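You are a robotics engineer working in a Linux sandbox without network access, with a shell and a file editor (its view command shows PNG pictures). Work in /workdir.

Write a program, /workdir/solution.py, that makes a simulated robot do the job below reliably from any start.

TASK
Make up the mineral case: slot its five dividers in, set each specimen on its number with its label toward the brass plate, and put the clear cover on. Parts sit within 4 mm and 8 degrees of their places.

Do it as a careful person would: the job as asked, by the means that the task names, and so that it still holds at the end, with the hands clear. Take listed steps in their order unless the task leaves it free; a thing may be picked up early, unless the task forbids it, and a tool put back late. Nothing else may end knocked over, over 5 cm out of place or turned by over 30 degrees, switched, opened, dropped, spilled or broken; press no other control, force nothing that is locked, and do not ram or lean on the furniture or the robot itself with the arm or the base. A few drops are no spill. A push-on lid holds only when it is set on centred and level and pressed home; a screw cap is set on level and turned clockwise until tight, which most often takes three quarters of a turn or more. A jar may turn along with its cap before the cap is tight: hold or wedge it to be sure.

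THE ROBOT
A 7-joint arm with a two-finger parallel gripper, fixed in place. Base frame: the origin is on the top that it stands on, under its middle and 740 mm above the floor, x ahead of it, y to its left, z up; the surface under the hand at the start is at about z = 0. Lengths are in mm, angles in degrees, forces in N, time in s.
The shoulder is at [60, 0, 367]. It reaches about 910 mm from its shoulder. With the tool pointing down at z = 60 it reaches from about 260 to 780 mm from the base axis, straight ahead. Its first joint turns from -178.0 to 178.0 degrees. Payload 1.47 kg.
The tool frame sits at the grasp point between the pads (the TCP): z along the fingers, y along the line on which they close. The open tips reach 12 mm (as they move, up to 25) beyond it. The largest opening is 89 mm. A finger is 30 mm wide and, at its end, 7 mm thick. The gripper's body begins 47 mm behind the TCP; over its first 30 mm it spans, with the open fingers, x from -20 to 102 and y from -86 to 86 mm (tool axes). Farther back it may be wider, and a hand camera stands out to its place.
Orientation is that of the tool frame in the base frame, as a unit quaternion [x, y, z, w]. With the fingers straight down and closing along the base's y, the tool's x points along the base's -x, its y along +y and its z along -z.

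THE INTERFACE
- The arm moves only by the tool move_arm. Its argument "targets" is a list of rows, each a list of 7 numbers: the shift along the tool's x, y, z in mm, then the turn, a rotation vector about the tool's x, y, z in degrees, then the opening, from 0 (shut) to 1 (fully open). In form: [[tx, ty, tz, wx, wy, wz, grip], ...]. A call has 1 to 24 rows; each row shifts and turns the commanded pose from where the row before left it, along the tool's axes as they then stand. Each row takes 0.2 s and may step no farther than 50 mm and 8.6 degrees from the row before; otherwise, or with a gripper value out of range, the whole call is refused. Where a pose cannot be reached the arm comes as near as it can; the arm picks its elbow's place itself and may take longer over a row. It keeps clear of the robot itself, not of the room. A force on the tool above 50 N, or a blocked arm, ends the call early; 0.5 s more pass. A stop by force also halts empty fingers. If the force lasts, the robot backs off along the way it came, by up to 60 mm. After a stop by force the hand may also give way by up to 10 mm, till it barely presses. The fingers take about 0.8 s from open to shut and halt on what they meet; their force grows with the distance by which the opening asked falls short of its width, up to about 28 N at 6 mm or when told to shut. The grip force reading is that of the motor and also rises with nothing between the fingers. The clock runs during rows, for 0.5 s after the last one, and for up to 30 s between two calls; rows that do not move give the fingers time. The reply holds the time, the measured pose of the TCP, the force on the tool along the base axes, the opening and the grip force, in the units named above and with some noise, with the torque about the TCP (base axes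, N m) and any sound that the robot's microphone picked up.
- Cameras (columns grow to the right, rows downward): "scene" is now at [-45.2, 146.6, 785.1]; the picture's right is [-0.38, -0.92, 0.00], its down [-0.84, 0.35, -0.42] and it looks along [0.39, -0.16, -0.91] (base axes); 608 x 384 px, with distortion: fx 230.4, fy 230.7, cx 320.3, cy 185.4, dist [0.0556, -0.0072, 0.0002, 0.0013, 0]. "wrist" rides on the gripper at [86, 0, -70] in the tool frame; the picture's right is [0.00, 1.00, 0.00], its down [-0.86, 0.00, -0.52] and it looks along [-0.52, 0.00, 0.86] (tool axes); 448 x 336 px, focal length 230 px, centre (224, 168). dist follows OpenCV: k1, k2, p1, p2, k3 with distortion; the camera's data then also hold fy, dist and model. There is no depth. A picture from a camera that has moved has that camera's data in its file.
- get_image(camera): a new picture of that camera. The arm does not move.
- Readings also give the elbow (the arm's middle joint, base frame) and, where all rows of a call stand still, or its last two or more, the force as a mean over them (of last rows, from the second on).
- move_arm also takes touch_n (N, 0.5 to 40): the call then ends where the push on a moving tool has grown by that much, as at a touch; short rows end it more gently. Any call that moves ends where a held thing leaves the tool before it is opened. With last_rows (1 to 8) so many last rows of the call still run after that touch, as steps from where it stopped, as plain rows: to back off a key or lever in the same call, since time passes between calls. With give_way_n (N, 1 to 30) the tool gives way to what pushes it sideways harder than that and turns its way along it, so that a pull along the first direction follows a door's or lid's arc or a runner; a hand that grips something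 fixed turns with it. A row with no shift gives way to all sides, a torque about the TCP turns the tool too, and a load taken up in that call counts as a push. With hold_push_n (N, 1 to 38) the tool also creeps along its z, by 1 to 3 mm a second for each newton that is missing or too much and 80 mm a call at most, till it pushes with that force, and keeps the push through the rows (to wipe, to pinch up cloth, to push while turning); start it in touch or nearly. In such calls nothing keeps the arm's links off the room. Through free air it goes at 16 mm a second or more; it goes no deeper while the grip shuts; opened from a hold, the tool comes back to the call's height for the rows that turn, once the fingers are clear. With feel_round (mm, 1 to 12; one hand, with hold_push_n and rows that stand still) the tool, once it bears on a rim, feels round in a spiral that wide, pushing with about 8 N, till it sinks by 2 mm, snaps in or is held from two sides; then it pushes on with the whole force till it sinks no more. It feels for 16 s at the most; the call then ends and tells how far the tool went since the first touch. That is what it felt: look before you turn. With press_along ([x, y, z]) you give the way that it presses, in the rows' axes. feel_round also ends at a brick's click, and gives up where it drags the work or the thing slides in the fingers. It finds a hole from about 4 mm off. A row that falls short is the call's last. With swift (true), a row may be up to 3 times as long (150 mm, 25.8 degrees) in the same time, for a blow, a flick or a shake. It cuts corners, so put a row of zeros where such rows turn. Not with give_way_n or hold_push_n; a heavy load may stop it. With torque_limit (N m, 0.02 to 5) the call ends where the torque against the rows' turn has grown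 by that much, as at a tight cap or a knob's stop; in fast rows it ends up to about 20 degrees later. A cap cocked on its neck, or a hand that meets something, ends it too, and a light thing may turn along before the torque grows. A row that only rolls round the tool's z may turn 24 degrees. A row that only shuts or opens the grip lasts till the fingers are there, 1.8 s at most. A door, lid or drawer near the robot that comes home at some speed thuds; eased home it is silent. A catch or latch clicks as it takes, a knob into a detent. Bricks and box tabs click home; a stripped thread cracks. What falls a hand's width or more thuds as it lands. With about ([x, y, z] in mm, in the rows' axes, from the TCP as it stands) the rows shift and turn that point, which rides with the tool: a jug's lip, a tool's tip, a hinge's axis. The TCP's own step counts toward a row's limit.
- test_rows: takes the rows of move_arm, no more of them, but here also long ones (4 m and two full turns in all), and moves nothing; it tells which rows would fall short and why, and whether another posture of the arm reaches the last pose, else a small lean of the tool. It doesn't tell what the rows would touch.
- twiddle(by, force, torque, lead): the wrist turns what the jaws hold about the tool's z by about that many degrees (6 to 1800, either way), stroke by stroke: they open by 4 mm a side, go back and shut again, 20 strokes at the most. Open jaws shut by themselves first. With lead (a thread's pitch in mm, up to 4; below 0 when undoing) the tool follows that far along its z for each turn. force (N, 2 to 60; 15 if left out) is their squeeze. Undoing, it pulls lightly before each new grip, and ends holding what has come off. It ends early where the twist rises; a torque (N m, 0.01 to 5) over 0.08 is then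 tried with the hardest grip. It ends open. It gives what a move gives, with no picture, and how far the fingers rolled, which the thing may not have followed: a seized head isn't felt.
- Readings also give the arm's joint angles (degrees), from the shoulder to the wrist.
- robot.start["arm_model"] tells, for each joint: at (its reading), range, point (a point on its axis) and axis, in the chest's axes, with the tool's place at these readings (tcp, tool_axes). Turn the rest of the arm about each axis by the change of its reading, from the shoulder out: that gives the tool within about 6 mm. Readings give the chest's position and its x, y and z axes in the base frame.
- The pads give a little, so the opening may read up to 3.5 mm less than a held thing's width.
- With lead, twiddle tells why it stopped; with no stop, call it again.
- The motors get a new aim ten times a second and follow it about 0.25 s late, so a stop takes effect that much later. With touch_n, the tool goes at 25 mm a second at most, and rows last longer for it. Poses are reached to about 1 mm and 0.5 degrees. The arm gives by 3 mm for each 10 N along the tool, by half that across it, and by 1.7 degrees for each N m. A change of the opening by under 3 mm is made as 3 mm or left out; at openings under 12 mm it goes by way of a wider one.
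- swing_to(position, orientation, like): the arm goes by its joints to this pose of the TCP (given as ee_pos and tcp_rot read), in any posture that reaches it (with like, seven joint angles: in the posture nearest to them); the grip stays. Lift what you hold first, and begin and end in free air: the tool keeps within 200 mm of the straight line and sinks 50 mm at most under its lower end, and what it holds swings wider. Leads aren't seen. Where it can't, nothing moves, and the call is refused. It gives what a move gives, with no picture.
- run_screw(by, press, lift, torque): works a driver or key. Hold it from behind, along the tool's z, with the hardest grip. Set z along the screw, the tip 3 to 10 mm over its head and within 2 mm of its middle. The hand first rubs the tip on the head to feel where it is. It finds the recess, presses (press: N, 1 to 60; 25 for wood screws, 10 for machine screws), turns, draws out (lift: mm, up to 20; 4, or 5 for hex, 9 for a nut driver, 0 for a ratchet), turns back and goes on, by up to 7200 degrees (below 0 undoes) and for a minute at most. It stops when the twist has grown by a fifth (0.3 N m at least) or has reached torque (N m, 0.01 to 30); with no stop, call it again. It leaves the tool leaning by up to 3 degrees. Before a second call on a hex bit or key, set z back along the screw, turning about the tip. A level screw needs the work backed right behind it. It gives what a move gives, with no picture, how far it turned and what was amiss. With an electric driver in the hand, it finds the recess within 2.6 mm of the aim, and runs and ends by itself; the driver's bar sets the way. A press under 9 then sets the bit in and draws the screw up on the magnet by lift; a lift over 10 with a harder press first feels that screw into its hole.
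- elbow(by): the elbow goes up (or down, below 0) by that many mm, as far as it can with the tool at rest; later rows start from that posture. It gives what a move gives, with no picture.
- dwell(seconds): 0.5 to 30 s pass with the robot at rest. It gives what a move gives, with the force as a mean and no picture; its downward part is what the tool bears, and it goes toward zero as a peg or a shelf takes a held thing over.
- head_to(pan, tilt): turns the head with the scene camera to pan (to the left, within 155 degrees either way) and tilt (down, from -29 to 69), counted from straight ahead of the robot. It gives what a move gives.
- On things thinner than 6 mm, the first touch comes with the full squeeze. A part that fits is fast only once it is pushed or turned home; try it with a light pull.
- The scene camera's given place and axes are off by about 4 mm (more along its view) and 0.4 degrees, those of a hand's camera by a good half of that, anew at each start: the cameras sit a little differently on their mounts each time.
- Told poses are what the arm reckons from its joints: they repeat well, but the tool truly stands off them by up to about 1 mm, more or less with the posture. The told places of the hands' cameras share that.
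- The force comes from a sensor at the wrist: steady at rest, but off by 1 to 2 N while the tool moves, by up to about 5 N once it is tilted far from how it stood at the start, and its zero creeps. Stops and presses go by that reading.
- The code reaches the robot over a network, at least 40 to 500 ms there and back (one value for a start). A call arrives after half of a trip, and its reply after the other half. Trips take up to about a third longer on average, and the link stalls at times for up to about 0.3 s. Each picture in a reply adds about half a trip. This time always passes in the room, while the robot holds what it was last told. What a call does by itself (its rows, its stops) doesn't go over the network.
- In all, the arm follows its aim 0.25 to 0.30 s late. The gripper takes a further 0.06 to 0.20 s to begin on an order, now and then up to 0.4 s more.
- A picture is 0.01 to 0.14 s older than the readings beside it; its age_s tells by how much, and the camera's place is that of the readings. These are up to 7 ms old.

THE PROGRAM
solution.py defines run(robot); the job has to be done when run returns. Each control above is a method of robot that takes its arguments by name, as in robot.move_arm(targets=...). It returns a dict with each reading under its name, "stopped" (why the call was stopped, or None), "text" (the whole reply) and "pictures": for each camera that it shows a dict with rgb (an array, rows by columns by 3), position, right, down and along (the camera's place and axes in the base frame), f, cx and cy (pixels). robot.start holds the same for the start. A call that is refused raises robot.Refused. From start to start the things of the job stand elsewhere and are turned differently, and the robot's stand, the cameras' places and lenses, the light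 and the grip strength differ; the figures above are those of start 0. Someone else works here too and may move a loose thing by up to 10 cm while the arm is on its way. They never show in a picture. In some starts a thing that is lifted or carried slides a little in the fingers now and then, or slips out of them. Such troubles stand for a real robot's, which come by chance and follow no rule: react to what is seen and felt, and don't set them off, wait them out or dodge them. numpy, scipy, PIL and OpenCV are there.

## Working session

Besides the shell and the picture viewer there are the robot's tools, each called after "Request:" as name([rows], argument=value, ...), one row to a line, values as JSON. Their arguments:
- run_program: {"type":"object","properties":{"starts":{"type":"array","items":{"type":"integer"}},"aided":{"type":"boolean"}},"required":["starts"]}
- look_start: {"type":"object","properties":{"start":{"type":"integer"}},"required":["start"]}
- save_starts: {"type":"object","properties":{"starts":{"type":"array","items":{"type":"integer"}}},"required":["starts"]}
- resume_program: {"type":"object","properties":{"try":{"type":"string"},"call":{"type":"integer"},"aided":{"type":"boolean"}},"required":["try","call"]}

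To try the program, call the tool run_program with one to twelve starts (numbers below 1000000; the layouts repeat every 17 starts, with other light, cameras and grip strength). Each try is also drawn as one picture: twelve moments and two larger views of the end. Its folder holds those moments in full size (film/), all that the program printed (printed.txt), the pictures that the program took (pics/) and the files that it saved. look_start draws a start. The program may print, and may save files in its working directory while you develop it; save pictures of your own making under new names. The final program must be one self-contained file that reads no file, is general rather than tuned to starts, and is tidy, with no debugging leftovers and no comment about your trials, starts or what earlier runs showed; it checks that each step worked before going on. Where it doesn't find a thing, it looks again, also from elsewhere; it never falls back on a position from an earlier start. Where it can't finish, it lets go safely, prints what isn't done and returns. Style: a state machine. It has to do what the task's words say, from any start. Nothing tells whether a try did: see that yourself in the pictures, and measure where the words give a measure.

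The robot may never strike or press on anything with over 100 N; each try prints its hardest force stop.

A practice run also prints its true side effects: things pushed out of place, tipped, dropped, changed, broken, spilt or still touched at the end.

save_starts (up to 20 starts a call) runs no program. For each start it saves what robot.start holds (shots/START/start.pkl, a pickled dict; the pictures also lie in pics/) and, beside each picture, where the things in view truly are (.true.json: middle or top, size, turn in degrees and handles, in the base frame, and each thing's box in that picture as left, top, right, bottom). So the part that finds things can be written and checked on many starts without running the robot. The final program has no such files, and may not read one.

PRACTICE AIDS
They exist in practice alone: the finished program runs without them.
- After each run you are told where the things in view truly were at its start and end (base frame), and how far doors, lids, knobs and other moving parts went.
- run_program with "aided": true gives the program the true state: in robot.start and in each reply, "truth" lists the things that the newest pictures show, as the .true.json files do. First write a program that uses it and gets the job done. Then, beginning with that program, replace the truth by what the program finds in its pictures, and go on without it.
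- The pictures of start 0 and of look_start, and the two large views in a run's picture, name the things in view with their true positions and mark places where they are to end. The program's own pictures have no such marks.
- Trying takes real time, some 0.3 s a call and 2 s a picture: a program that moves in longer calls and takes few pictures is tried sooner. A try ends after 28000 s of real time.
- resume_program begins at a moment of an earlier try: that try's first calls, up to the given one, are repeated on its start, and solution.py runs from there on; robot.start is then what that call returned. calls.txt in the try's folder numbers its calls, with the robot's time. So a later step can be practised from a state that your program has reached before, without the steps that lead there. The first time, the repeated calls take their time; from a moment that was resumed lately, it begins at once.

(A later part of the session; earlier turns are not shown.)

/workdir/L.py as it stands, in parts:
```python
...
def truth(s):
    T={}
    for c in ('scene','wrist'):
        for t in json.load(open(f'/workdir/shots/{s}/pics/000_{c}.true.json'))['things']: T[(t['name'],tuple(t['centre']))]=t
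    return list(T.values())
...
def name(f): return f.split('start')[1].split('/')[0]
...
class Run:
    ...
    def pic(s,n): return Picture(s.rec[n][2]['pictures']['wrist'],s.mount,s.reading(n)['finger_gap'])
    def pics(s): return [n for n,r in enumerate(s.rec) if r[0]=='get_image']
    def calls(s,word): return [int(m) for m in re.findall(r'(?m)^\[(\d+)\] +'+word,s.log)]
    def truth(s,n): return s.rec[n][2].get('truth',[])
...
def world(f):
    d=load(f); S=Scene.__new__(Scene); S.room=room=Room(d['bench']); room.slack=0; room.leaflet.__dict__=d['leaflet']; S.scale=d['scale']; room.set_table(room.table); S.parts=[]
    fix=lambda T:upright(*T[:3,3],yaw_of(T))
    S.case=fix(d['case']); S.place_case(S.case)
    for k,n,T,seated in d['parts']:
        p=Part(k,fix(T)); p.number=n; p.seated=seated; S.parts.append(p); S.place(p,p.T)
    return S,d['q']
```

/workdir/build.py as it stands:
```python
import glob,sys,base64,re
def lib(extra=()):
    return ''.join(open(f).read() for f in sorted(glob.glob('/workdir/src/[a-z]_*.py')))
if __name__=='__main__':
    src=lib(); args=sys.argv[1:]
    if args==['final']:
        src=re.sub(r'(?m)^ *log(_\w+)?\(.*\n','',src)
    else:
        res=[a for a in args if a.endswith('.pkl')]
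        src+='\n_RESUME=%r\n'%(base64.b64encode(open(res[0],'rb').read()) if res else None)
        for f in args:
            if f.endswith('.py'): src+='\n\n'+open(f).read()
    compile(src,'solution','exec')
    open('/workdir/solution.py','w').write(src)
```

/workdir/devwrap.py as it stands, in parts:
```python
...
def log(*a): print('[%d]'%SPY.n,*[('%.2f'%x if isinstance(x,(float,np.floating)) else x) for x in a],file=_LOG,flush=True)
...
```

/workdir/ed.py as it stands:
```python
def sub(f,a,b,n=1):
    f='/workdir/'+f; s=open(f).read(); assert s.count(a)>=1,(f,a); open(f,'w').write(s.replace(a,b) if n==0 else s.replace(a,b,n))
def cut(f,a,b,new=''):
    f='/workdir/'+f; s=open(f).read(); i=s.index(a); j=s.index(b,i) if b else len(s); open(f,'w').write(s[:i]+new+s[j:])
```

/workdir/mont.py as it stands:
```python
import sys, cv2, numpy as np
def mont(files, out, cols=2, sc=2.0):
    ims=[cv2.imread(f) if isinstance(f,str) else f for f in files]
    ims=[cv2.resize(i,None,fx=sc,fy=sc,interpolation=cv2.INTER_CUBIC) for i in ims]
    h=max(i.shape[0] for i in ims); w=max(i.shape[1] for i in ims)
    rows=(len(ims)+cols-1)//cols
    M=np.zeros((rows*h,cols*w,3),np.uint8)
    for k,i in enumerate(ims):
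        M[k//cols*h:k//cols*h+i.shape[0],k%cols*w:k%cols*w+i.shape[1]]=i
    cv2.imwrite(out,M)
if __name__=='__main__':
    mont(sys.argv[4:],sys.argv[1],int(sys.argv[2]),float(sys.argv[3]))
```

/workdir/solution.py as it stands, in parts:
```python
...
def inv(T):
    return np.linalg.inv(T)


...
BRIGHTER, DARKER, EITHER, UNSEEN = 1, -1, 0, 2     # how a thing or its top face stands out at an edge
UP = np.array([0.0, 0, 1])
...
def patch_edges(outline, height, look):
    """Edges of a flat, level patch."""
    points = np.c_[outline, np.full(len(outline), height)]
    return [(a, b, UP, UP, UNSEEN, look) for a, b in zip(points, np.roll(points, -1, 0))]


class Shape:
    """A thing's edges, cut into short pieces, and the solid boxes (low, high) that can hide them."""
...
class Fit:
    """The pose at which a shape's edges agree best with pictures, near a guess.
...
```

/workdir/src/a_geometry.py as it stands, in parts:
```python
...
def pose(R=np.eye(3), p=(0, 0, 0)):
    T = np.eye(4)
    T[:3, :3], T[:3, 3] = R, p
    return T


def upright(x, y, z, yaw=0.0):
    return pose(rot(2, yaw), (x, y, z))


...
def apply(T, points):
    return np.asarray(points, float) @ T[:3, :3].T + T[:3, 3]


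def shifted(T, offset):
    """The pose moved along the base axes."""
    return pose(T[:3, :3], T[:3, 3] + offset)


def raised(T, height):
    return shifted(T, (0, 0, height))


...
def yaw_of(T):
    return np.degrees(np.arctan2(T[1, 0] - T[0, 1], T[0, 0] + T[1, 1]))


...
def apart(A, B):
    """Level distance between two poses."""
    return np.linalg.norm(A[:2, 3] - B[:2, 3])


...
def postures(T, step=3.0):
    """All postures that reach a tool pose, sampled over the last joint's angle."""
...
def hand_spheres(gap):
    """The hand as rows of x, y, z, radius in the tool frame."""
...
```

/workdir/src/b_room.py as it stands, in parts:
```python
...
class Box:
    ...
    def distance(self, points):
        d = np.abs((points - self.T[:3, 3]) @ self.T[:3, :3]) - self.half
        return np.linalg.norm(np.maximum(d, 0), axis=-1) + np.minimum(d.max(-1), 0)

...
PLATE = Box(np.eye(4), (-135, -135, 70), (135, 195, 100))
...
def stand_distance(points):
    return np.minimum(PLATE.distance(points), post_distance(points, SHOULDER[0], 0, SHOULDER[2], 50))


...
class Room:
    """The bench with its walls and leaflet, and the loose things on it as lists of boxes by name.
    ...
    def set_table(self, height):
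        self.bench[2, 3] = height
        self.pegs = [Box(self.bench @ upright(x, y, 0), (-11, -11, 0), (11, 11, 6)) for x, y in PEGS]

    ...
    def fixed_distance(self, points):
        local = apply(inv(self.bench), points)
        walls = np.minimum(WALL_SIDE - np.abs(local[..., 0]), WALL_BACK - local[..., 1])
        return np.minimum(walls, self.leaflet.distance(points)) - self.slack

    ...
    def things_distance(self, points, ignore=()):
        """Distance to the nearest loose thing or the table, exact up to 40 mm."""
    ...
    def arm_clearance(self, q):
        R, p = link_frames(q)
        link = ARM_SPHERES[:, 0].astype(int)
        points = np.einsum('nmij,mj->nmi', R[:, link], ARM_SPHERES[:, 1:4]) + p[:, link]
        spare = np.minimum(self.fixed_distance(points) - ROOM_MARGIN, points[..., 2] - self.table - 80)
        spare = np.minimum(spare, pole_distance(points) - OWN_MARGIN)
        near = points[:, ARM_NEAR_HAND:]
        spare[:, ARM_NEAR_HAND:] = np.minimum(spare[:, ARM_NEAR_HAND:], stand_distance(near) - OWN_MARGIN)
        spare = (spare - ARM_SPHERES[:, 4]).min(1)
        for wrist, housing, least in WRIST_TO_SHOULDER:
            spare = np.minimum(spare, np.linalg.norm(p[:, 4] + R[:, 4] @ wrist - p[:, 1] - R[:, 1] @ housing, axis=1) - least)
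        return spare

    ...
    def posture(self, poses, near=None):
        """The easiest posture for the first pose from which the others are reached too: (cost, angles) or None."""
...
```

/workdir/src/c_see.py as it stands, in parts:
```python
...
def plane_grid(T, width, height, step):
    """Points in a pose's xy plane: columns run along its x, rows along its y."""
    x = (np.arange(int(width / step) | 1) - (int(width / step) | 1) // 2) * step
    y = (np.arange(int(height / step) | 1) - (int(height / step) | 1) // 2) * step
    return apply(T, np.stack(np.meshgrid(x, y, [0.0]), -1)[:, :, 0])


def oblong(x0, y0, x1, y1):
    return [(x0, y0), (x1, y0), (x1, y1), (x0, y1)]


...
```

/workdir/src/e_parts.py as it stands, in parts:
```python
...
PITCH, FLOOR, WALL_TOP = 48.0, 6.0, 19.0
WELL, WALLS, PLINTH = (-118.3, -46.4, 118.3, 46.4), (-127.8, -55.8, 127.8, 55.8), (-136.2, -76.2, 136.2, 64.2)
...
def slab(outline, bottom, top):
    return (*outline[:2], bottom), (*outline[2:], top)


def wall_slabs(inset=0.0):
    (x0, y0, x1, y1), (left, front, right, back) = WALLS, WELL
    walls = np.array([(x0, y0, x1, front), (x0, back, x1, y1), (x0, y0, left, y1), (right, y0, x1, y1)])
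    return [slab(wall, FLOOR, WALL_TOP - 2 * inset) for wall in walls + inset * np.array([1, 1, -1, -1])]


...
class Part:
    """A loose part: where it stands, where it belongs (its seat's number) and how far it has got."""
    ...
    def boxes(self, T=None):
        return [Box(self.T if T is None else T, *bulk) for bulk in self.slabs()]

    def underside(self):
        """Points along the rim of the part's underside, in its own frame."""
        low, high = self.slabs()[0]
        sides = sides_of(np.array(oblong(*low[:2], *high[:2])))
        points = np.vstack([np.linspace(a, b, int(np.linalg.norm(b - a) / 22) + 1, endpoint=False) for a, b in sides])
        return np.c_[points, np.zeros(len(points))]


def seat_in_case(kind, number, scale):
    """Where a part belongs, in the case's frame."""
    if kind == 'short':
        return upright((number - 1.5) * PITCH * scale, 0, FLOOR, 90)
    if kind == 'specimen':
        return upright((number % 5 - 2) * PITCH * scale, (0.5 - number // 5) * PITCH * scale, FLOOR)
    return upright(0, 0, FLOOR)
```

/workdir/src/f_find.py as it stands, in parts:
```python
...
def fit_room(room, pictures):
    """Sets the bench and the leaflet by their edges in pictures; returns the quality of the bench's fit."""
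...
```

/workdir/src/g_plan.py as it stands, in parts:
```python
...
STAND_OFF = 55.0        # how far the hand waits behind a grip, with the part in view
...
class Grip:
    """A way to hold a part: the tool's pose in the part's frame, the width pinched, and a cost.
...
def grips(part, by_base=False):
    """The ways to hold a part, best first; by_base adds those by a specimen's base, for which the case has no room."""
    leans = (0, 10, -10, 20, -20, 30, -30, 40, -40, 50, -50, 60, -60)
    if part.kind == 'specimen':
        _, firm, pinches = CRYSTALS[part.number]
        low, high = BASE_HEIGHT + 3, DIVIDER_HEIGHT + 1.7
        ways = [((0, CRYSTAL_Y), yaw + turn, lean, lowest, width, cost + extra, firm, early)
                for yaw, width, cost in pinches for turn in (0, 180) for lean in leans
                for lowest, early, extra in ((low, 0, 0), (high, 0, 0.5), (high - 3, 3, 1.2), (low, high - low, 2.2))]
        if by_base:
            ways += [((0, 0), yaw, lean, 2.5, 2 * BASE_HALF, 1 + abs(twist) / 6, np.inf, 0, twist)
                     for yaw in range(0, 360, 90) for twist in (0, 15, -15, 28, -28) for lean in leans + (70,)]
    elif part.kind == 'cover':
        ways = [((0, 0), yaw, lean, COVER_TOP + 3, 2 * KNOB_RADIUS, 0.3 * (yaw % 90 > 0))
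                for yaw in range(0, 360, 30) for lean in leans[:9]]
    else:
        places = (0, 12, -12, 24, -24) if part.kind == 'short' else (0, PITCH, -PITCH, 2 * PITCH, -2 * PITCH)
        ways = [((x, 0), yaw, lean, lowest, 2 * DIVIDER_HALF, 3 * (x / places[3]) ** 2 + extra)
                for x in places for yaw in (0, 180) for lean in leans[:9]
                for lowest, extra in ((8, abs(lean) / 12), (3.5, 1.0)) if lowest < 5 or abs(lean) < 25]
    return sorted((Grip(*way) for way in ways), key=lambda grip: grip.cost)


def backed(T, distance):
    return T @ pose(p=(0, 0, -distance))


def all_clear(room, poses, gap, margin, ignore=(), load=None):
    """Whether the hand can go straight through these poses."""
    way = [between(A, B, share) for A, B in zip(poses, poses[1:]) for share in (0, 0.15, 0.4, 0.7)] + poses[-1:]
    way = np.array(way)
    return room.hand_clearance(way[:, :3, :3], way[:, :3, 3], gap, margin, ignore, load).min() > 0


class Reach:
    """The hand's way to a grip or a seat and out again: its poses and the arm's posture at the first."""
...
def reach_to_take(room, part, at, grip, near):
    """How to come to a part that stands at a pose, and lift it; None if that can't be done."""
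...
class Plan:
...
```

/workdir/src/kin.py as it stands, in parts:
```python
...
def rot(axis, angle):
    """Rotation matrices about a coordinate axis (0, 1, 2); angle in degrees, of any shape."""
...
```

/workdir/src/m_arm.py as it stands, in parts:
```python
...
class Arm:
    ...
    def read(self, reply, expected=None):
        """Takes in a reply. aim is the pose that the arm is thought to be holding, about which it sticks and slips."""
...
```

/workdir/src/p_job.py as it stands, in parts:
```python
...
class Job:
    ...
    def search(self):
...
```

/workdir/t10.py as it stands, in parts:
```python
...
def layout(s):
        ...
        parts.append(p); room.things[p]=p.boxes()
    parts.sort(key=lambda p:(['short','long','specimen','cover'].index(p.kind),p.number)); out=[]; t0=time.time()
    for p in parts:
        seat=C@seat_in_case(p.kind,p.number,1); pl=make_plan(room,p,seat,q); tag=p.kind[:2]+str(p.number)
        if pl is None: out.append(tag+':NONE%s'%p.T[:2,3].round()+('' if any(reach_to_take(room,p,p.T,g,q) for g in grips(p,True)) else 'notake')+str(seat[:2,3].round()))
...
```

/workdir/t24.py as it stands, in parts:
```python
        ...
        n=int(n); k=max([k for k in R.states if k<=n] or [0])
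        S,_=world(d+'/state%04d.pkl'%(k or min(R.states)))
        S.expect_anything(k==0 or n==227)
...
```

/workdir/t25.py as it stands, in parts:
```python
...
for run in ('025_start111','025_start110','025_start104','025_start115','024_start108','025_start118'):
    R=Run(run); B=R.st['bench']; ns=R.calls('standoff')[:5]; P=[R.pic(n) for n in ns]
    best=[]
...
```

View /workdir/runs/026_start11/pics/000_scene.png

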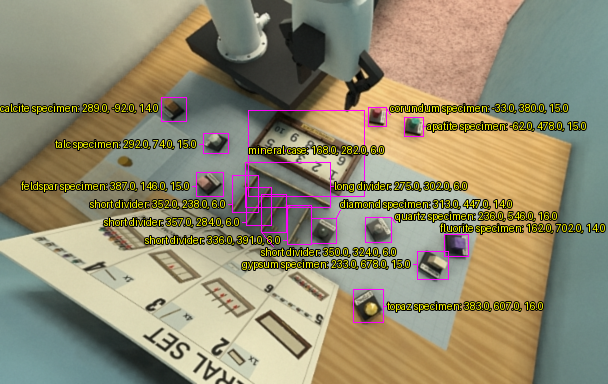

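View /workdir/runs/026_start11/pics/000_wrist.png

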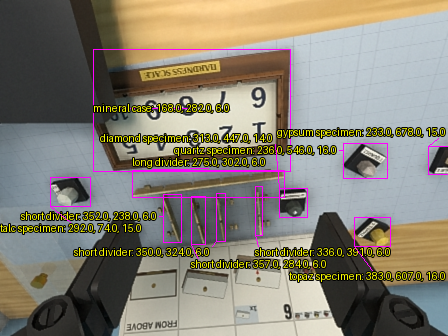

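```bash
cd /workdir && python3 - <<'EOF'
from L import *
for s in list(range(17))+[28,45]:
    try: c=[t for t in truth(s) if t['name']=='mineral case'][0]
    except Exception as e: print(s,e); continue
    C=upright(*c['centre'][:2],c['foot_top_z'][0],c['yaw'])@pose(p=(0,6,0))
    cells=np.array([(C@seat_in_case('specimen',k,1))[:3,3] for k in range(10)]); cells[:,2]=85
    cov=apply(C,Part('cover',None).underside()); cov[:,2]=85
    print(s,c['centre'],c['yaw'],'cell to plate',PLATE.distance(cells).min().round(),'cover',PLATE.distance(cov).min().round())
EOF
```

```text
0 [224.0, 26.0, 9.0] -93.0 cell to plate 66.0 cover 29.0
1 [257.0, -208.0, 2.0] -89.0 cell to plate 102.0 cover 66.0
2 [210.0, 355.0, 8.0] -86.0 cell to plate 90.0 cover 40.0
3 [267.0, 138.0, 3.0] -101.0 cell to plate 96.0 cover 54.0
4 [274.0, -149.0, 1.0] 176.0 cell to plate 44.0 cover 9.0
5 [321.0, -166.0, 8.0] -45.0 cell to plate 105.0 cover 55.0
6 [238.0, 83.0, 5.0] -89.0 cell to plate 83.0 cover 48.0
7 [312.0, 36.0, 5.0] -145.0 cell to plate 88.0 cover 39.0
8 [284.0, -132.0, 0.0] -169.0 cell to plate 51.0 cover 10.0
9 [370.0, -215.0, 6.0] 167.0 cell to plate 151.0 cover 116.0
10 [334.0, 63.0, 4.0] -138.0 cell to plate 116.0 cover 65.0
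11 [168.0, 282.0, 6.0] -83.0 cell to plate 27.0 cover -7.0
12 [197.0, 220.0, 9.0] -82.0 cell to plate 50.0 cover 12.0
13 [297.0, -159.0, 3.0] -53.0 cell to plate 90.0 cover 40.0
14 [211.0, -139.0, 8.0] -122.0 cell to plate 50.0 cover 15.0
15 [377.0, 165.0, 2.0] 161.0 cell to plate 141.0 cover 96.0
16 [236.0, 275.0, 1.0] -88.0 cell to plate 86.0 cover 51.0
28 [168.0, 282.0, 6.0] -83.0 cell to plate 27.0 cover -7.0
45 [Errno 2] No such file or directory: '/workdir/shots/45/pics/000_scene.true.json'
```

```bash
cd /workdir && cat > t26.py <<'EOF'
from L import *
S,q=world(sorted(glob.glob('runs/025_start110/state*'))[7]); room=S.room
p=[p for p in S.parts if p.kind=='specimen' and p.number==2][0]
print(p.T[:3,3],yaw_of(p.T),(inv(room.bench)@p.T)[:2,3])
for g in grips(p,True):
    if g.early or g.name[3]>16: continue
    T=p.T@g.twist@g.T
    sp=hand_spheres(round(g.opening)); pts=apply(T,sp[:,:3]); r=sp[:,3]
    a=(stand_distance(pts)-r).min(); b=(room.fixed_distance(pts)-r).min(); c=(room.things_distance(pts,(p,))-r).min()
    if a>5 and b>0 and c>-3:
        Q=postures(T); ac=room.arm_clearance(Q).max() if len(Q) else None
        print(g.name,round(g.opening),'stand %.0f wall %.0f things %.0f'%(a,b,c),ac and round(ac),bool(reach_to_take(room,p,p.T,g,q)))
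EOF
python3 t26.py; sed -i "s/,p.number)); out/,PLATE.distance((C@seat_in_case(p.kind,p.number,1))[:3,3]+(0,0,80)))); out/" t10.py; python3 t10.py 4 11 12 14
```

```text
[-177.47 -116.57   -8.73] -174.56626229425203 [ 479.94 -185.66]
((0, 5.0), 0, 10, 15.0) 34 stand 9 wall 38 things 16 17 False
((0, 5.0), 0, 20, 15.0) 34 stand 23 wall 20 things 16 -26 False
((0, 0), 0, 20, 2.5) 56 stand 9 wall 21 things 5 -26 False
((0, 0), 15, 20, 2.5) 65 stand 9 wall 23 things 7 -23 False
((0, 0), -15, 20, 2.5) 65 stand 9 wall 24 things 7 -22 False
((0, 0), 90, 40, 2.5) 56 stand 6 wall 39 things 5 57 False
((0, 0), -15, 30, 2.5) 65 stand 19 wall 0 things 7 -62 False
((0, 0), 75, 30, 2.5) 65 stand 7 wall 31 things 7 26 False
((0, 0), 28, 20, 2.5) 71 stand 9 wall 29 things 9 -16 False
((0, 0), -28, 20, 2.5) 71 stand 10 wall 30 things 9 -15 False
((0, 0), 255, -30, 2.5) 65 stand 7 wall 31 things 7 26 False
((0, 0), 270, -40, 2.5) 56 stand 6 wall 39 things 5 57 False
((0, 0), 28, 30, 2.5) 71 stand 21 wall 6 things 8 -53 False
((0, 0), -28, 30, 2.5) 71 stand 20 wall 8 things 8 -50 False
((0, 0), 62, 30, 2.5) 71 stand 14 wall 30 things 8 -1 False
((0, 0), 75, 40, 2.5) 65 stand 16 wall 28 things 6 16 False
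((0, 0), 90, 50, 2.5) 56 stand 18 wall 39 things 5 32 False
((0, 0), 242, -30, 2.5) 71 stand 14 wall 30 things 8 -1 False
((0, 0), 255, -40, 2.5) 65 stand 16 wall 28 things 6 16 False
((0, 0), 62, 40, 2.5) 71 stand 23 wall 25 things 8 -19 False
((0, 0), 105, 50, 2.5) 65 stand 7 wall 50 things 6 32 False
((0, 0), 75, 50, 2.5) 65 stand 25 wall 25 things 6 6 False
((0, 0), 285, 50, 2.5) 65 stand 6 wall 26 things 6 1 False
((0, 0), 242, -40, 2.5) 71 stand 23 wall 25 things 8 -19 False
((0, 0), 90, 60, 2.5) 56 stand 28 wall 39 things 4 2 True
((0, 0), 62, 50, 2.5) 71 stand 31 wall 16 things 7 -36 False
((0, 0), 298, 50, 2.5) 71 stand 8 wall 21 things 7 -29 False
((0, 0), 105, 60, 2.5) 65 stand 17 wall 52 things 5 2 False
((0, 0), 75, 60, 2.5) 65 stand 32 wall 23 things 5 -2 False
((0, 0), 285, 60, 2.5) 65 stand 15 wall 24 things 5 -34 False
((0, 0), 90, 70, 2.5) 56 stand 35 wall 39 things 1 -32 False
((0, 0), 118, 60, 2.5) 71 stand 7 wall 71 things 6 2 False
((0, 0), 62, 60, 2.5) 71 stand 37 wall 7 things 6 -50 False
((0, 0), 298, 60, 2.5) 71 stand 18 wall 12 things 6 -42 False
((0, 0), 105, 70, 2.5) 65 stand 29 wall 54 things 1 -32 False
((0, 0), 75, 70, 2.5) 65 stand 39 wall 21 things 1 -32 False
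((0, 0), 285, 70, 2.5) 65 stand 25 wall 23 things 1 -32 False
((0, 0), 118, 70, 2.5) 71 stand 20 wall 74 things 1 -32 False
((0, 0), 298, 70, 2.5) 71 stand 29 wall 6 things 1 -51 False
4 13s sh3:5/20 sh2:3/10 sh1:2/0 sh0:1/0 lo0:2/0@-48 sp9:10/-20 sp4:4/10 sp8:5/-10 sp3:4/-10 sp7:4/0 sp2:3/-10 sp6:6/20 sp1:3/0 sp5:3/0 sp0:9/-20 co0:3/-10
11 9s sh3:3/20 sh2:2/0 sh1:1/0 sh0:1/0 lo0:1/0 sp9:20/0S sp8:4/-10 sp4:4/-10 sp3:3/10 sp7:3/0 sp2:4/-10 sp6:1/0 sp1:2/10 sp5:1/0 sp0:4/-10
12 10s sh2:3/20 sh3:4/20 sh1:2/0 sh0:1/0 lo0:2/0@-48 sp7:5/10 sp8:4/10 sp9:13/30S sp6:2/10 sp2:4/0 sp3:3/10 sp4:3/-10 sp1:2/0 sp5:6/-20 sp0:2/0
14 18s sh2:5/-10 sh3:4/10 sh1:5/-10 sh0:5/-20 lo0:6/-10@48 sp8:5/-20 sp7:8/-20 sp9:6/10 sp6:5/-20 sp3:4/-10 sp2:5/-10 sp5:5/-20 sp4:3/-10 sp1:6/-10 sp0:5/-10
```

```bash
cd /workdir && grep -H "left the fingers" runs/*/log.txt | sed 's/log.txt//; s/SETBACK it has left the fingers//' | while read l; do d=$(echo $l | cut -d: -f1); n=$(echo $l | sed 's/.*:\[\([0-9]*\)\].*/\1/'); echo "$l | $(grep "^\[$n\] STATE recover" $d/log.txt | cut -d' ' -f4-) | $(grep "^$((n-1)) \|^$((n-2)) " $d/trace.txt | grep -v get_image | tail -1 | cut -d' ' -f2-6) -> $(grep "^$n " $d/trace.txt | cut -d' ' -f2-3)"; done
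```

```text
(no output)
```

```bash
cd /workdir && python3 - <<'EOF'
import glob,re
for f in sorted(glob.glob('runs/*/log.txt')):
    L=open(f).read()
    try: tr={int(l.split()[0]):l for l in open(f.replace('log.txt','trace.txt')) if l[0].isdigit()}
    except Exception: continue
    for n,txt,part in re.findall(r'\[(\d+)\] SETBACK (.*left.*)\n.*recover (.*)',L):
        n=int(n); prev=[k for k in range(n-3,n) if 'get_image' not in tr[k]][-1]
        print(f[5:17],part[-12:],'|',' '.join(tr[prev].split()[1:6]),'->',' '.join(tr[n].split()[1:6]),tr[n].split('gap')[1][:6])
print(txt)
EOF
```

```text
017_start102 9 (corundum) | move_arm 957.7 [394.6, 407.5, 99.7] -> swing_to 961.7 [343.7, 372.1, 101.3]  0.0 1
017_start102 10 (diamond) | move_arm 1059.6 [474.0, 360.7, 48.6] -> move_arm 1061.5 [473.4, 360.4, 70.6]  0.0 1
017_start102 10 (diamond) | move_arm 1086.8 [472.1, 361.9, 49.3] -> move_arm 1088.8 [471.3, 361.1, 69.7]  0.0 1
017_start102 10 (diamond) | move_arm 1116.7 [468.1, 363.4, 48.9] -> move_arm 1118.5 [467.6, 361.7, 70.9]  0.0 1
017_start102 10 (diamond) | move_arm 1145.3 [464.9, 362.5, 47.9] -> move_arm 1147.0 [464.2, 362.8, 69.6]  0.0 1
017_start102 10 (diamond) | move_arm 1174.8 [461.2, 364.0, 49.5] -> move_arm 1176.5 [460.9, 362.7, 70.5]  0.0 1
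019_start102 4 (fluorite) | move_arm 694.6 [86.6, 293.8, 100.1] -> swing_to 696.8 [87.3, 324.4, 118.6]  0.0 1
019_start102 9 (corundum) | move_arm 1008.9 [394.4, 408.4, 99.9] -> swing_to 1011.2 [428.9, 247.6, 105.3]  0.0 1
019_start102 9 (corundum) | move_arm 1041.3 [436.8, 339.3, 106.5] -> swing_to 1043.9 [367.3, 47.3, 123.3]  0.0 1
019_start102 n 2 (gypsum) | move_arm 1142.5 [253.3, 393.1, 42.3] -> move_arm 1144.8 [253.2, 392.2, 86.3]  0.0 1
024_start107  3 (calcite) | move_arm 506.8 [575.8, -187.3, 39.1] -> move_arm 508.8 [576.2, -186.6, 81.0]  0.0 2
025_start115 long divider | move_arm 240.4 [396.3, -100.3, 25.5] -> move_arm 242.0 [395.6, -101.0, 74.4]  0.0 2
025_start115 n 2 (gypsum) | move_arm 332.7 [302.1, 339.3, 92.9] -> swing_to 335.3 [332.0, -62.2, 93.7]  0.0 2
025_start115 n 2 (gypsum) | move_arm 356.9 [355.2, -25.9, 39.9] -> move_arm 358.6 [355.4, -26.6, 98.1]  0.0 2
025_start117 6 (feldspar) | move_arm 484.7 [226.5, -61.3, 41.1] -> move_arm 487.5 [226.9, -61.5, 99.4]  0.0 2
stopped in row 6: the held thing left the tool; the commanded pose is now the measured one [226.9 -61.5  99.4]
```

```bash
cd /workdir && for d in runs/019_start106 runs/02[45]*; do awk '/STATE set_down the cover/{f=1} f' $d/log.txt | grep -E "  down|seat the cover" | tr '\n' ' ' | sed 's/  */ /g' | cut -c1-200; echo; done; python3 - <<'EOF'
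import glob,re,numpy as np
D={};Q={}
for f in sorted(glob.glob('runs/02[45]*/log.txt')):
    kind=None
    for l in open(f):
        m=re.search(r'plan .*?(short|long|specimen|cover).* (\S+)\) \S+ (True|False)',l)
        if m: kind=m[1] if m[3]=='True' else None
        m=re.search(r'down \(.*?\) \[(.*?)\]',l)
        if m and kind: D.setdefault(kind,[]).append(float(m[1].split()[2]))
        m=re.search(r'  seat .*?(short|long|specimen|cover).*? (\d\.\d\d) (\d+) \[',l)
        if m and int(m[3])>=10: Q.setdefault(m[1],[]).append(float(m[2]))
for k,v in D.items(): print(k,dict(zip(*[x.tolist() for x in np.unique(np.round(v).astype(int),return_counts=True)])),'seat q',np.percentile(Q[k],[0,1,5,50]))
EOF
```

```text
[549] down (0, 0) [-0.4 -0. -0. ] [ 0.2 -0.2 -1.6] [ 0. 0.1 -0. ] 22.00 [552] seat the cover 0.76 33 [-0.3 -0. -0.4 0. -0. 0.1] None err None 

[386] down (0, 0) [0.3 0.2 0.4] [-0.5 -0.2 -2.1] 21.90 [389] seat the cover 0.86 33 [ 0.4 -0.2 -0.1 0. 0. 0.1] None err None 

[537] down (0, 0) [ 0.3 -0.7 -0.6] [-0.4 -0.2 -1.7] 21.50 [540] seat the cover 0.57 61 [-0.1 -0.1 -0.2 0. -0. -0.1] None err None 

[392] down (0, 0) [ 0.3 -0.3 1.8] [ 1. 0.2 -2.1] 21.50 [395] seat the cover 0.84 47 [ 0. -0.2 0. 0. -0. -0. ] None err None 

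[401] down (0, 0) [ 0.4 0.3 -0.2] [ 0.7 -0.4 -2.1] 21.60 [404] seat the cover 0.85 33 [ 0.4 0.6 -0.1 0. -0. -0.1] None err None 

[384] down (0, 0) [-0.1 0.5 0.4] [-1.1 0.8 -2.2] 21.70 [387] seat the cover 0.82 32 [-0.7 -0.8 -0.2 0. -0. -0.2] None err None 

[451] down (0, 0) [-0.1 -0.5 0.5] [ 0. 0. -2.6] 22.00 [454] seat the cover 0.81 34 [-0.3 0.6 -0.2 0. -0. -0.1] None err None 


[672] down (0, 0) [-0.1 -0.6 1.5] [-0.6 -0.3 -2.2] 21.60 [675] seat the cover 0.65 34 [-0.4 0.2 0.4 -0. 0. 0.1] None err None 


[399] down (0, 0) [-0.2 -0.3 0.8] [-0.3 0.5 -2.6] 21.60 [402] seat the cover 0.89 36 [-0.2 0.4 0.1 -0. -0. -0.2] None err None 

[434] down (0, 0) [-0. -0.3 -0.2] [ 0.7 -0.4 -3.4] 21.40 [437] seat the cover 0.81 33 [-0.1 -1. -0.2 -0. 0. 0.2] None err None 

[388] down (0, 0) [-0.1 -0.5 -0.4] [-0.3 -0.1 -1.7] 21.70 [391] seat the cover 0.68 51 [ 0.7 -0.3 0.5 0. -0. -0.1] None err None 

[397] down (0, 0) [-0.6 0.3 -0.4] [-0.6 0. -2.4] 21.70 [400] seat the cover 0.57 60 [ 0.6 -0.1 0.2 -0. -0. -0.3] None err None 

[454] down (0, 0) [-0.7 -0. 1.5] [ 0.3 0.7 -2. ] 21.60 [457] seat the cover 0.88 33 [-0.5 0.1 0.1 -0. -0. 0.2] None err None 

short {-1: 3, 0: 49, 10: 1} seat q [0.43   0.4651 0.53   0.68  ]
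long {-1: 1, 0: 10, 2: 1, 5: 2, 7: 6, 10: 1} seat q [0.58   0.6296 0.681  0.81  ]
specimen {-3: 1, -2: 1, -1: 1, 0: 80, 1: 21, 2: 4, 3: 7, 4: 5, 5: 1, 6: 2, 11: 1, 12: 10, 13: 1, 14: 5, 15: 3, 16: 6, 18: 2} seat q [0.53   0.6534 0.744  0.9   ]
cover {-1: 1, 0: 7, 1: 1, 2: 3} seat q [0.57  0.57  0.57  0.815]
```

```bash
cd /workdir && python3 - <<'EOF'
from ed import *
sub('src/b_room.py',"self.table - 80)","self.table - 72)")
sub('src/g_plan.py',"for lean in leans + (70,)]","for lean in leans + (45, 55, 65)]")
open('/workdir/src/g_plan.py','a').write('''

def head_room(room, case):
    """How far the cover stays from the robot's plate, the walls and the leaflet as it comes down on the case."""
    rim = apply(case, Part('cover', None).underside())
    return min(room.fixed_distance(rim + FLOOR * UP).min(), stand_distance(rim * (1, 1, 0) + PLATE.T[2, 3] * UP).min())


def plan_to_shift(room, case, origin, contents, near):
    """A plan that slides the case, pinched at a wall, to where it has more head room; or None.

    The case stays within a short way of origin; contents are the parts that are in it.
    """
    own = ('case', *contents)
    others = room.pegs + [boxes[0] for name, boxes in room.things.items() if name not in own]
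    plinth = plane_grid(room.things['case'][0].T, *2 * room.things['case'][0].half[:2] + 3, 4)
    options = []
    for length in (15, 22, 30, 38):
        for offset in length * rot(2, np.arange(0, 360, 20))[:, :, 0]:
            goal = shifted(case, offset)
            spare = min(box.distance(plinth + offset).min() for box in others)
            if spare > 4 and apart(goal, origin) < 40 and head_room(room, goal) > max(head_room(room, case), 0) + 10:
                options.append((length / 3 - min(head_room(room, goal), 25) - min(spare, 20) / 2, goal))
    ways = [((x, side * (WALLS[3] + WELL[3]) / 2), yaw, abs(x) / 30)
            for x in (0, -PITCH, PITCH) for side in (1, -1) for yaw in (0, 180)]
    holds = [Grip(place, yaw, lean, FLOOR + 3, WALLS[3] - WELL[3], cost) for place, yaw, cost in ways
             for lean in (0, 10, -10, 20, -20)]
    for _, goal in sorted(options, key=lambda option: option[0])[:3]:
        plans = []
        for grip in holds:
            poses = [backed(case @ grip.T, STAND_OFF), case @ grip.T, goal @ grip.T, raised(goal @ grip.T, STAND_OFF)]
            if all_clear(room, poses[:2], grip.opening, 1.5, ('case',)) and all_clear(room, poses[1:], grip.opening, 1.5, own):
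                best = room.posture(poses, near)
                plans += [Plan(grip.cost + best[0], grip, Reach(poses, *best), goal, False)] if best else []
        if plans:
            return min(plans, key=lambda plan: plan.cost)
    return None
''')
sub('t10.py',"        seat=C@seat_in_case","""        if head_room(room,C)<6 and (sp:=plan_to_shift(room,C,C,parts[:parts.index(p)],q)):
            out.append('SHIFT%s %s room %.0f'%((sp.goal-C)[:2,3].round(),sp.grip.name,head_room(room,sp.goal)))
            for o in parts[:parts.index(p)]: o.T=sp.goal@inv(C)@o.T; room.things[o]=o.boxes()
            C=sp.goal; room.things['case']=[Box(C,*b) for b in [slab(PLINTH,0,FLOOR)]+wall_slabs()]
        seat=C@seat_in_case""")
EOF
python3 t10.py 8 11
```

```text
8 11s sh3:5/10 sh2:4/10 sh1:2/0 sh0:2/0 lo0:2/0@-48 sp9:8/-20 sp4:6/20S sp8:5/10 sp3:3/-10 sp7:4/-10 sp2:NONE[-177. -116.]notake[ 290. -161.] sp6:2/0 sp1:2/0 sp5:14/40SB152 sp0:5/-10 co0:2/10
11 13s sh3:3/20 sh2:2/0 sh1:1/0 sh0:1/0 lo0:1/0 sp9:20/0S sp8:4/-10 sp4:4/-10 sp3:3/10 sp7:3/0 sp2:4/-10 sp6:1/0 sp1:2/10 sp5:1/0 sp0:4/-10
```

```bash
cd /workdir && python3 t26.py | grep True; cat > x.py <<'EOF'
import sys; sys.argv=sys.argv[:1]
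from t10 import *
T,B,q=layout(11); c=T['mineral case']; z=c['foot_top_z'][0]; B[2,3]=z; room=Room(B); room.slack=0; room.set_table(z)
C=upright(*c['centre'][:2],z,c['yaw'])@pose(p=(0,6,0)); print((inv(B)@C)[:3,3],yaw_of(inv(B)@C),head_room(room,C))
for k,t in T.items(): print(k[:8],apply(inv(C),t['centre'])[:2].round(),end='; ')
print()
pl=plane_grid(C@pose(p=(0,-6,3)),275,143,4)
for L_ in(15,22,30,38):
    print(L_,[(a,round(head_room(room,shifted(C,o))),round(min(b.distance(pl+o).min() for b in room.pegs))) for a in range(-20,100,20) for o in [L_*rot(2,a)[:,0]]])
EOF
python3 x.py
```

```text
((0, 0), 90, 55, 2.5) 56 stand 23 wall 39 things 5 25 True
((0, 0), 90, 60, 2.5) 56 stand 28 wall 39 things 4 10 True
[  0.9  -79.16   0.  ] -2.0 -6.7463702313299905
mineral  [ 0. -6.]; short di [-88. 174.]; short di [-20. 180.]; short di [ 21. 182.]; short di [ 66. 171.]; long div [ -7. 103.]; talc spe [222.  92.]; gypsum s [-385.  107.]; calcite  [386.  69.]; fluorite [-418.   39.]; apatite  [-223. -210.]; feldspar [162. 195.]; quartz s [-254.   94.]; topaz sp [-296.  247.]; corundum [-122. -194.]; diamond  [-146.  158.]; 
15 [(-20, 5, 7), (0, 6, 5), (20, 5, 6), (40, 4, 8), (60, 1, 11), (80, -4, 16)]
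22 [(-20, 11, 1), (0, 13, -2), (20, 11, -1), (40, 10, 2), (60, 4, 7), (80, -3, 14)]
30 [(-20, 17, -3), (0, 21, -3), (20, 19, -3), (40, 16, -3), (60, 8, 2), (80, 1, 11)]
38 [(-20, 24, -3), (0, 29, -3), (20, 27, -3), (40, 22, -3), (60, 13, -3), (80, 3, 9)]
```

```bash
cd /workdir && python3 - <<'EOF'
from ed import *
sub('src/g_plan.py',"for length in (15, 22, 30, 38):","for length in range(12, 40, 3):")
sub('src/g_plan.py',"if spare > 4 and apart(goal, origin) < 40 and head_room(room, goal) > max(head_room(room, case), 0) + 10:","if spare > 1 and apart(goal, origin) < 40 and head_room(room, goal) > max(head_room(room, case), 0) + 6:")
EOF
python3 t10.py 11; cat > x.py <<'EOF'
from L import *
def peg(x,y,a,b,h,s): return [oblong(x+k*s*(a<b)-a,y+k*s*(a>b)-b,x+k*s*(a<b)+a,y+k*s*(a>b)+b) for k in(-1,1)]
e=sum([patch_edges(o,6,EITHER) for x in(-90,-30,30,90) for y in(65,125) for o in peg(x,y,2.5,5,6,4.5)],[])+sum([patch_edges(o,6,EITHER) for x in(-100,100) for o in peg(x,18,5,2.5,6,4.5)],[])
for d in sorted(glob.glob('runs/02[45]*')):
    if '112' in d: continue
    R=Run(d[5:]); B=R.st['bench']; ns=R.calls('standoff')[:5]; P=[R.pic(n) for n in ns]
    S,_=world(d+'/state%04d.pkl'%min(R.states)); l0=S.room.leaflet.T
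    q=fit_room(S.room,[R.pic(n) for n in R.pics()[:3]])
    f=[Fit(Shape(e,(),8),b,P,(3,3,0,0,0,.5)) for b in(B,S.room.bench)]
    print(d[-3:],round(q,2),[(round(float(g.quality),2),g.move[[0,1,5]].round(1).tolist()) for g in f],(S.room.leaflet.T-l0)[:2,3])
EOF
python3 x.py
```

```text
11 7s SHIFT[20. -7.] ((0, 51.099999999999994), 0, 0, 9.0) room 10 sh3:3/20 sh2:1/0 sh1:1/0 sh0:1/0 lo0:1/0 sp9:5/10 sp8:4/-10 sp4:4/-10 sp3:2/10 sp7:3/0 sp2:4/-10 sp6:1/0 sp1:2/10 sp5:1/0 sp0:4/-10
103 0.45 [(0.51, [-0.1, 0.2, -0.1]), (0.51, [-0.6, 0.6, -0.0])] [ 1.85 -1.45]
107 0.45 [(0.42, [-0.7, 0.3, 0.1]), (0.42, [-1.1, 0.2, 0.0])] [ 3.33 -0.86]
108 0.46 [(0.55, [2.6, 2.6, 0.1]), (0.55, [0.1, -0.0, 0.1])] [2.48 2.27]
104 0.54 [(0.7, [1.2, 1.7, 0.0]), (0.69, [-0.2, -0.6, 0.0])] [ 2.46 -1.81]
105 0.45 [(0.56, [1.7, -0.6, 0.1]), (0.56, [-0.1, -0.6, 0.1])] [3.18 3.16]
109 0.4 [(0.52, [0.1, -1.3, 0.2]), (0.52, [0.3, 1.5, 0.2])] [-2.12  1.91]
110 0.45 [(0.59, [0.6, -7.8, 0.7]), (0.59, [0.5, 0.1, -0.1])] [ 2.78 -3.18]
111 0.28 [(0.4, [0.8, -5.1, -0.6]), (0.4, [-1.2, -1.6, -0.1])] [-7.29  4.86]
114 0.42 [(0.61, [1.7, -1.0, -0.1]), (0.61, [-0.7, -0.4, -0.1])] [-0.08 -2.18]
115 0.38 [(0.64, [1.1, -0.8, -0.1]), (0.64, [-0.4, -0.2, -0.0])] [ 1.1  -4.94]
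116 0.47 [(0.5, [-0.2, 2.6, -0.1]), (0.5, [-0.7, -0.2, -0.0])] [ 1.45 -1.32]
117 0.54 [(0.55, [-0.1, -0.1, -0.1]), (0.55, [-0.0, -0.7, -0.0])] [ 1.06 -1.56]
118 0.55 [(0.58, [-9.5, 2.5, -0.2]), (0.58, [-0.7, -0.4, -0.1])] [ 2.93 -2.41]
```

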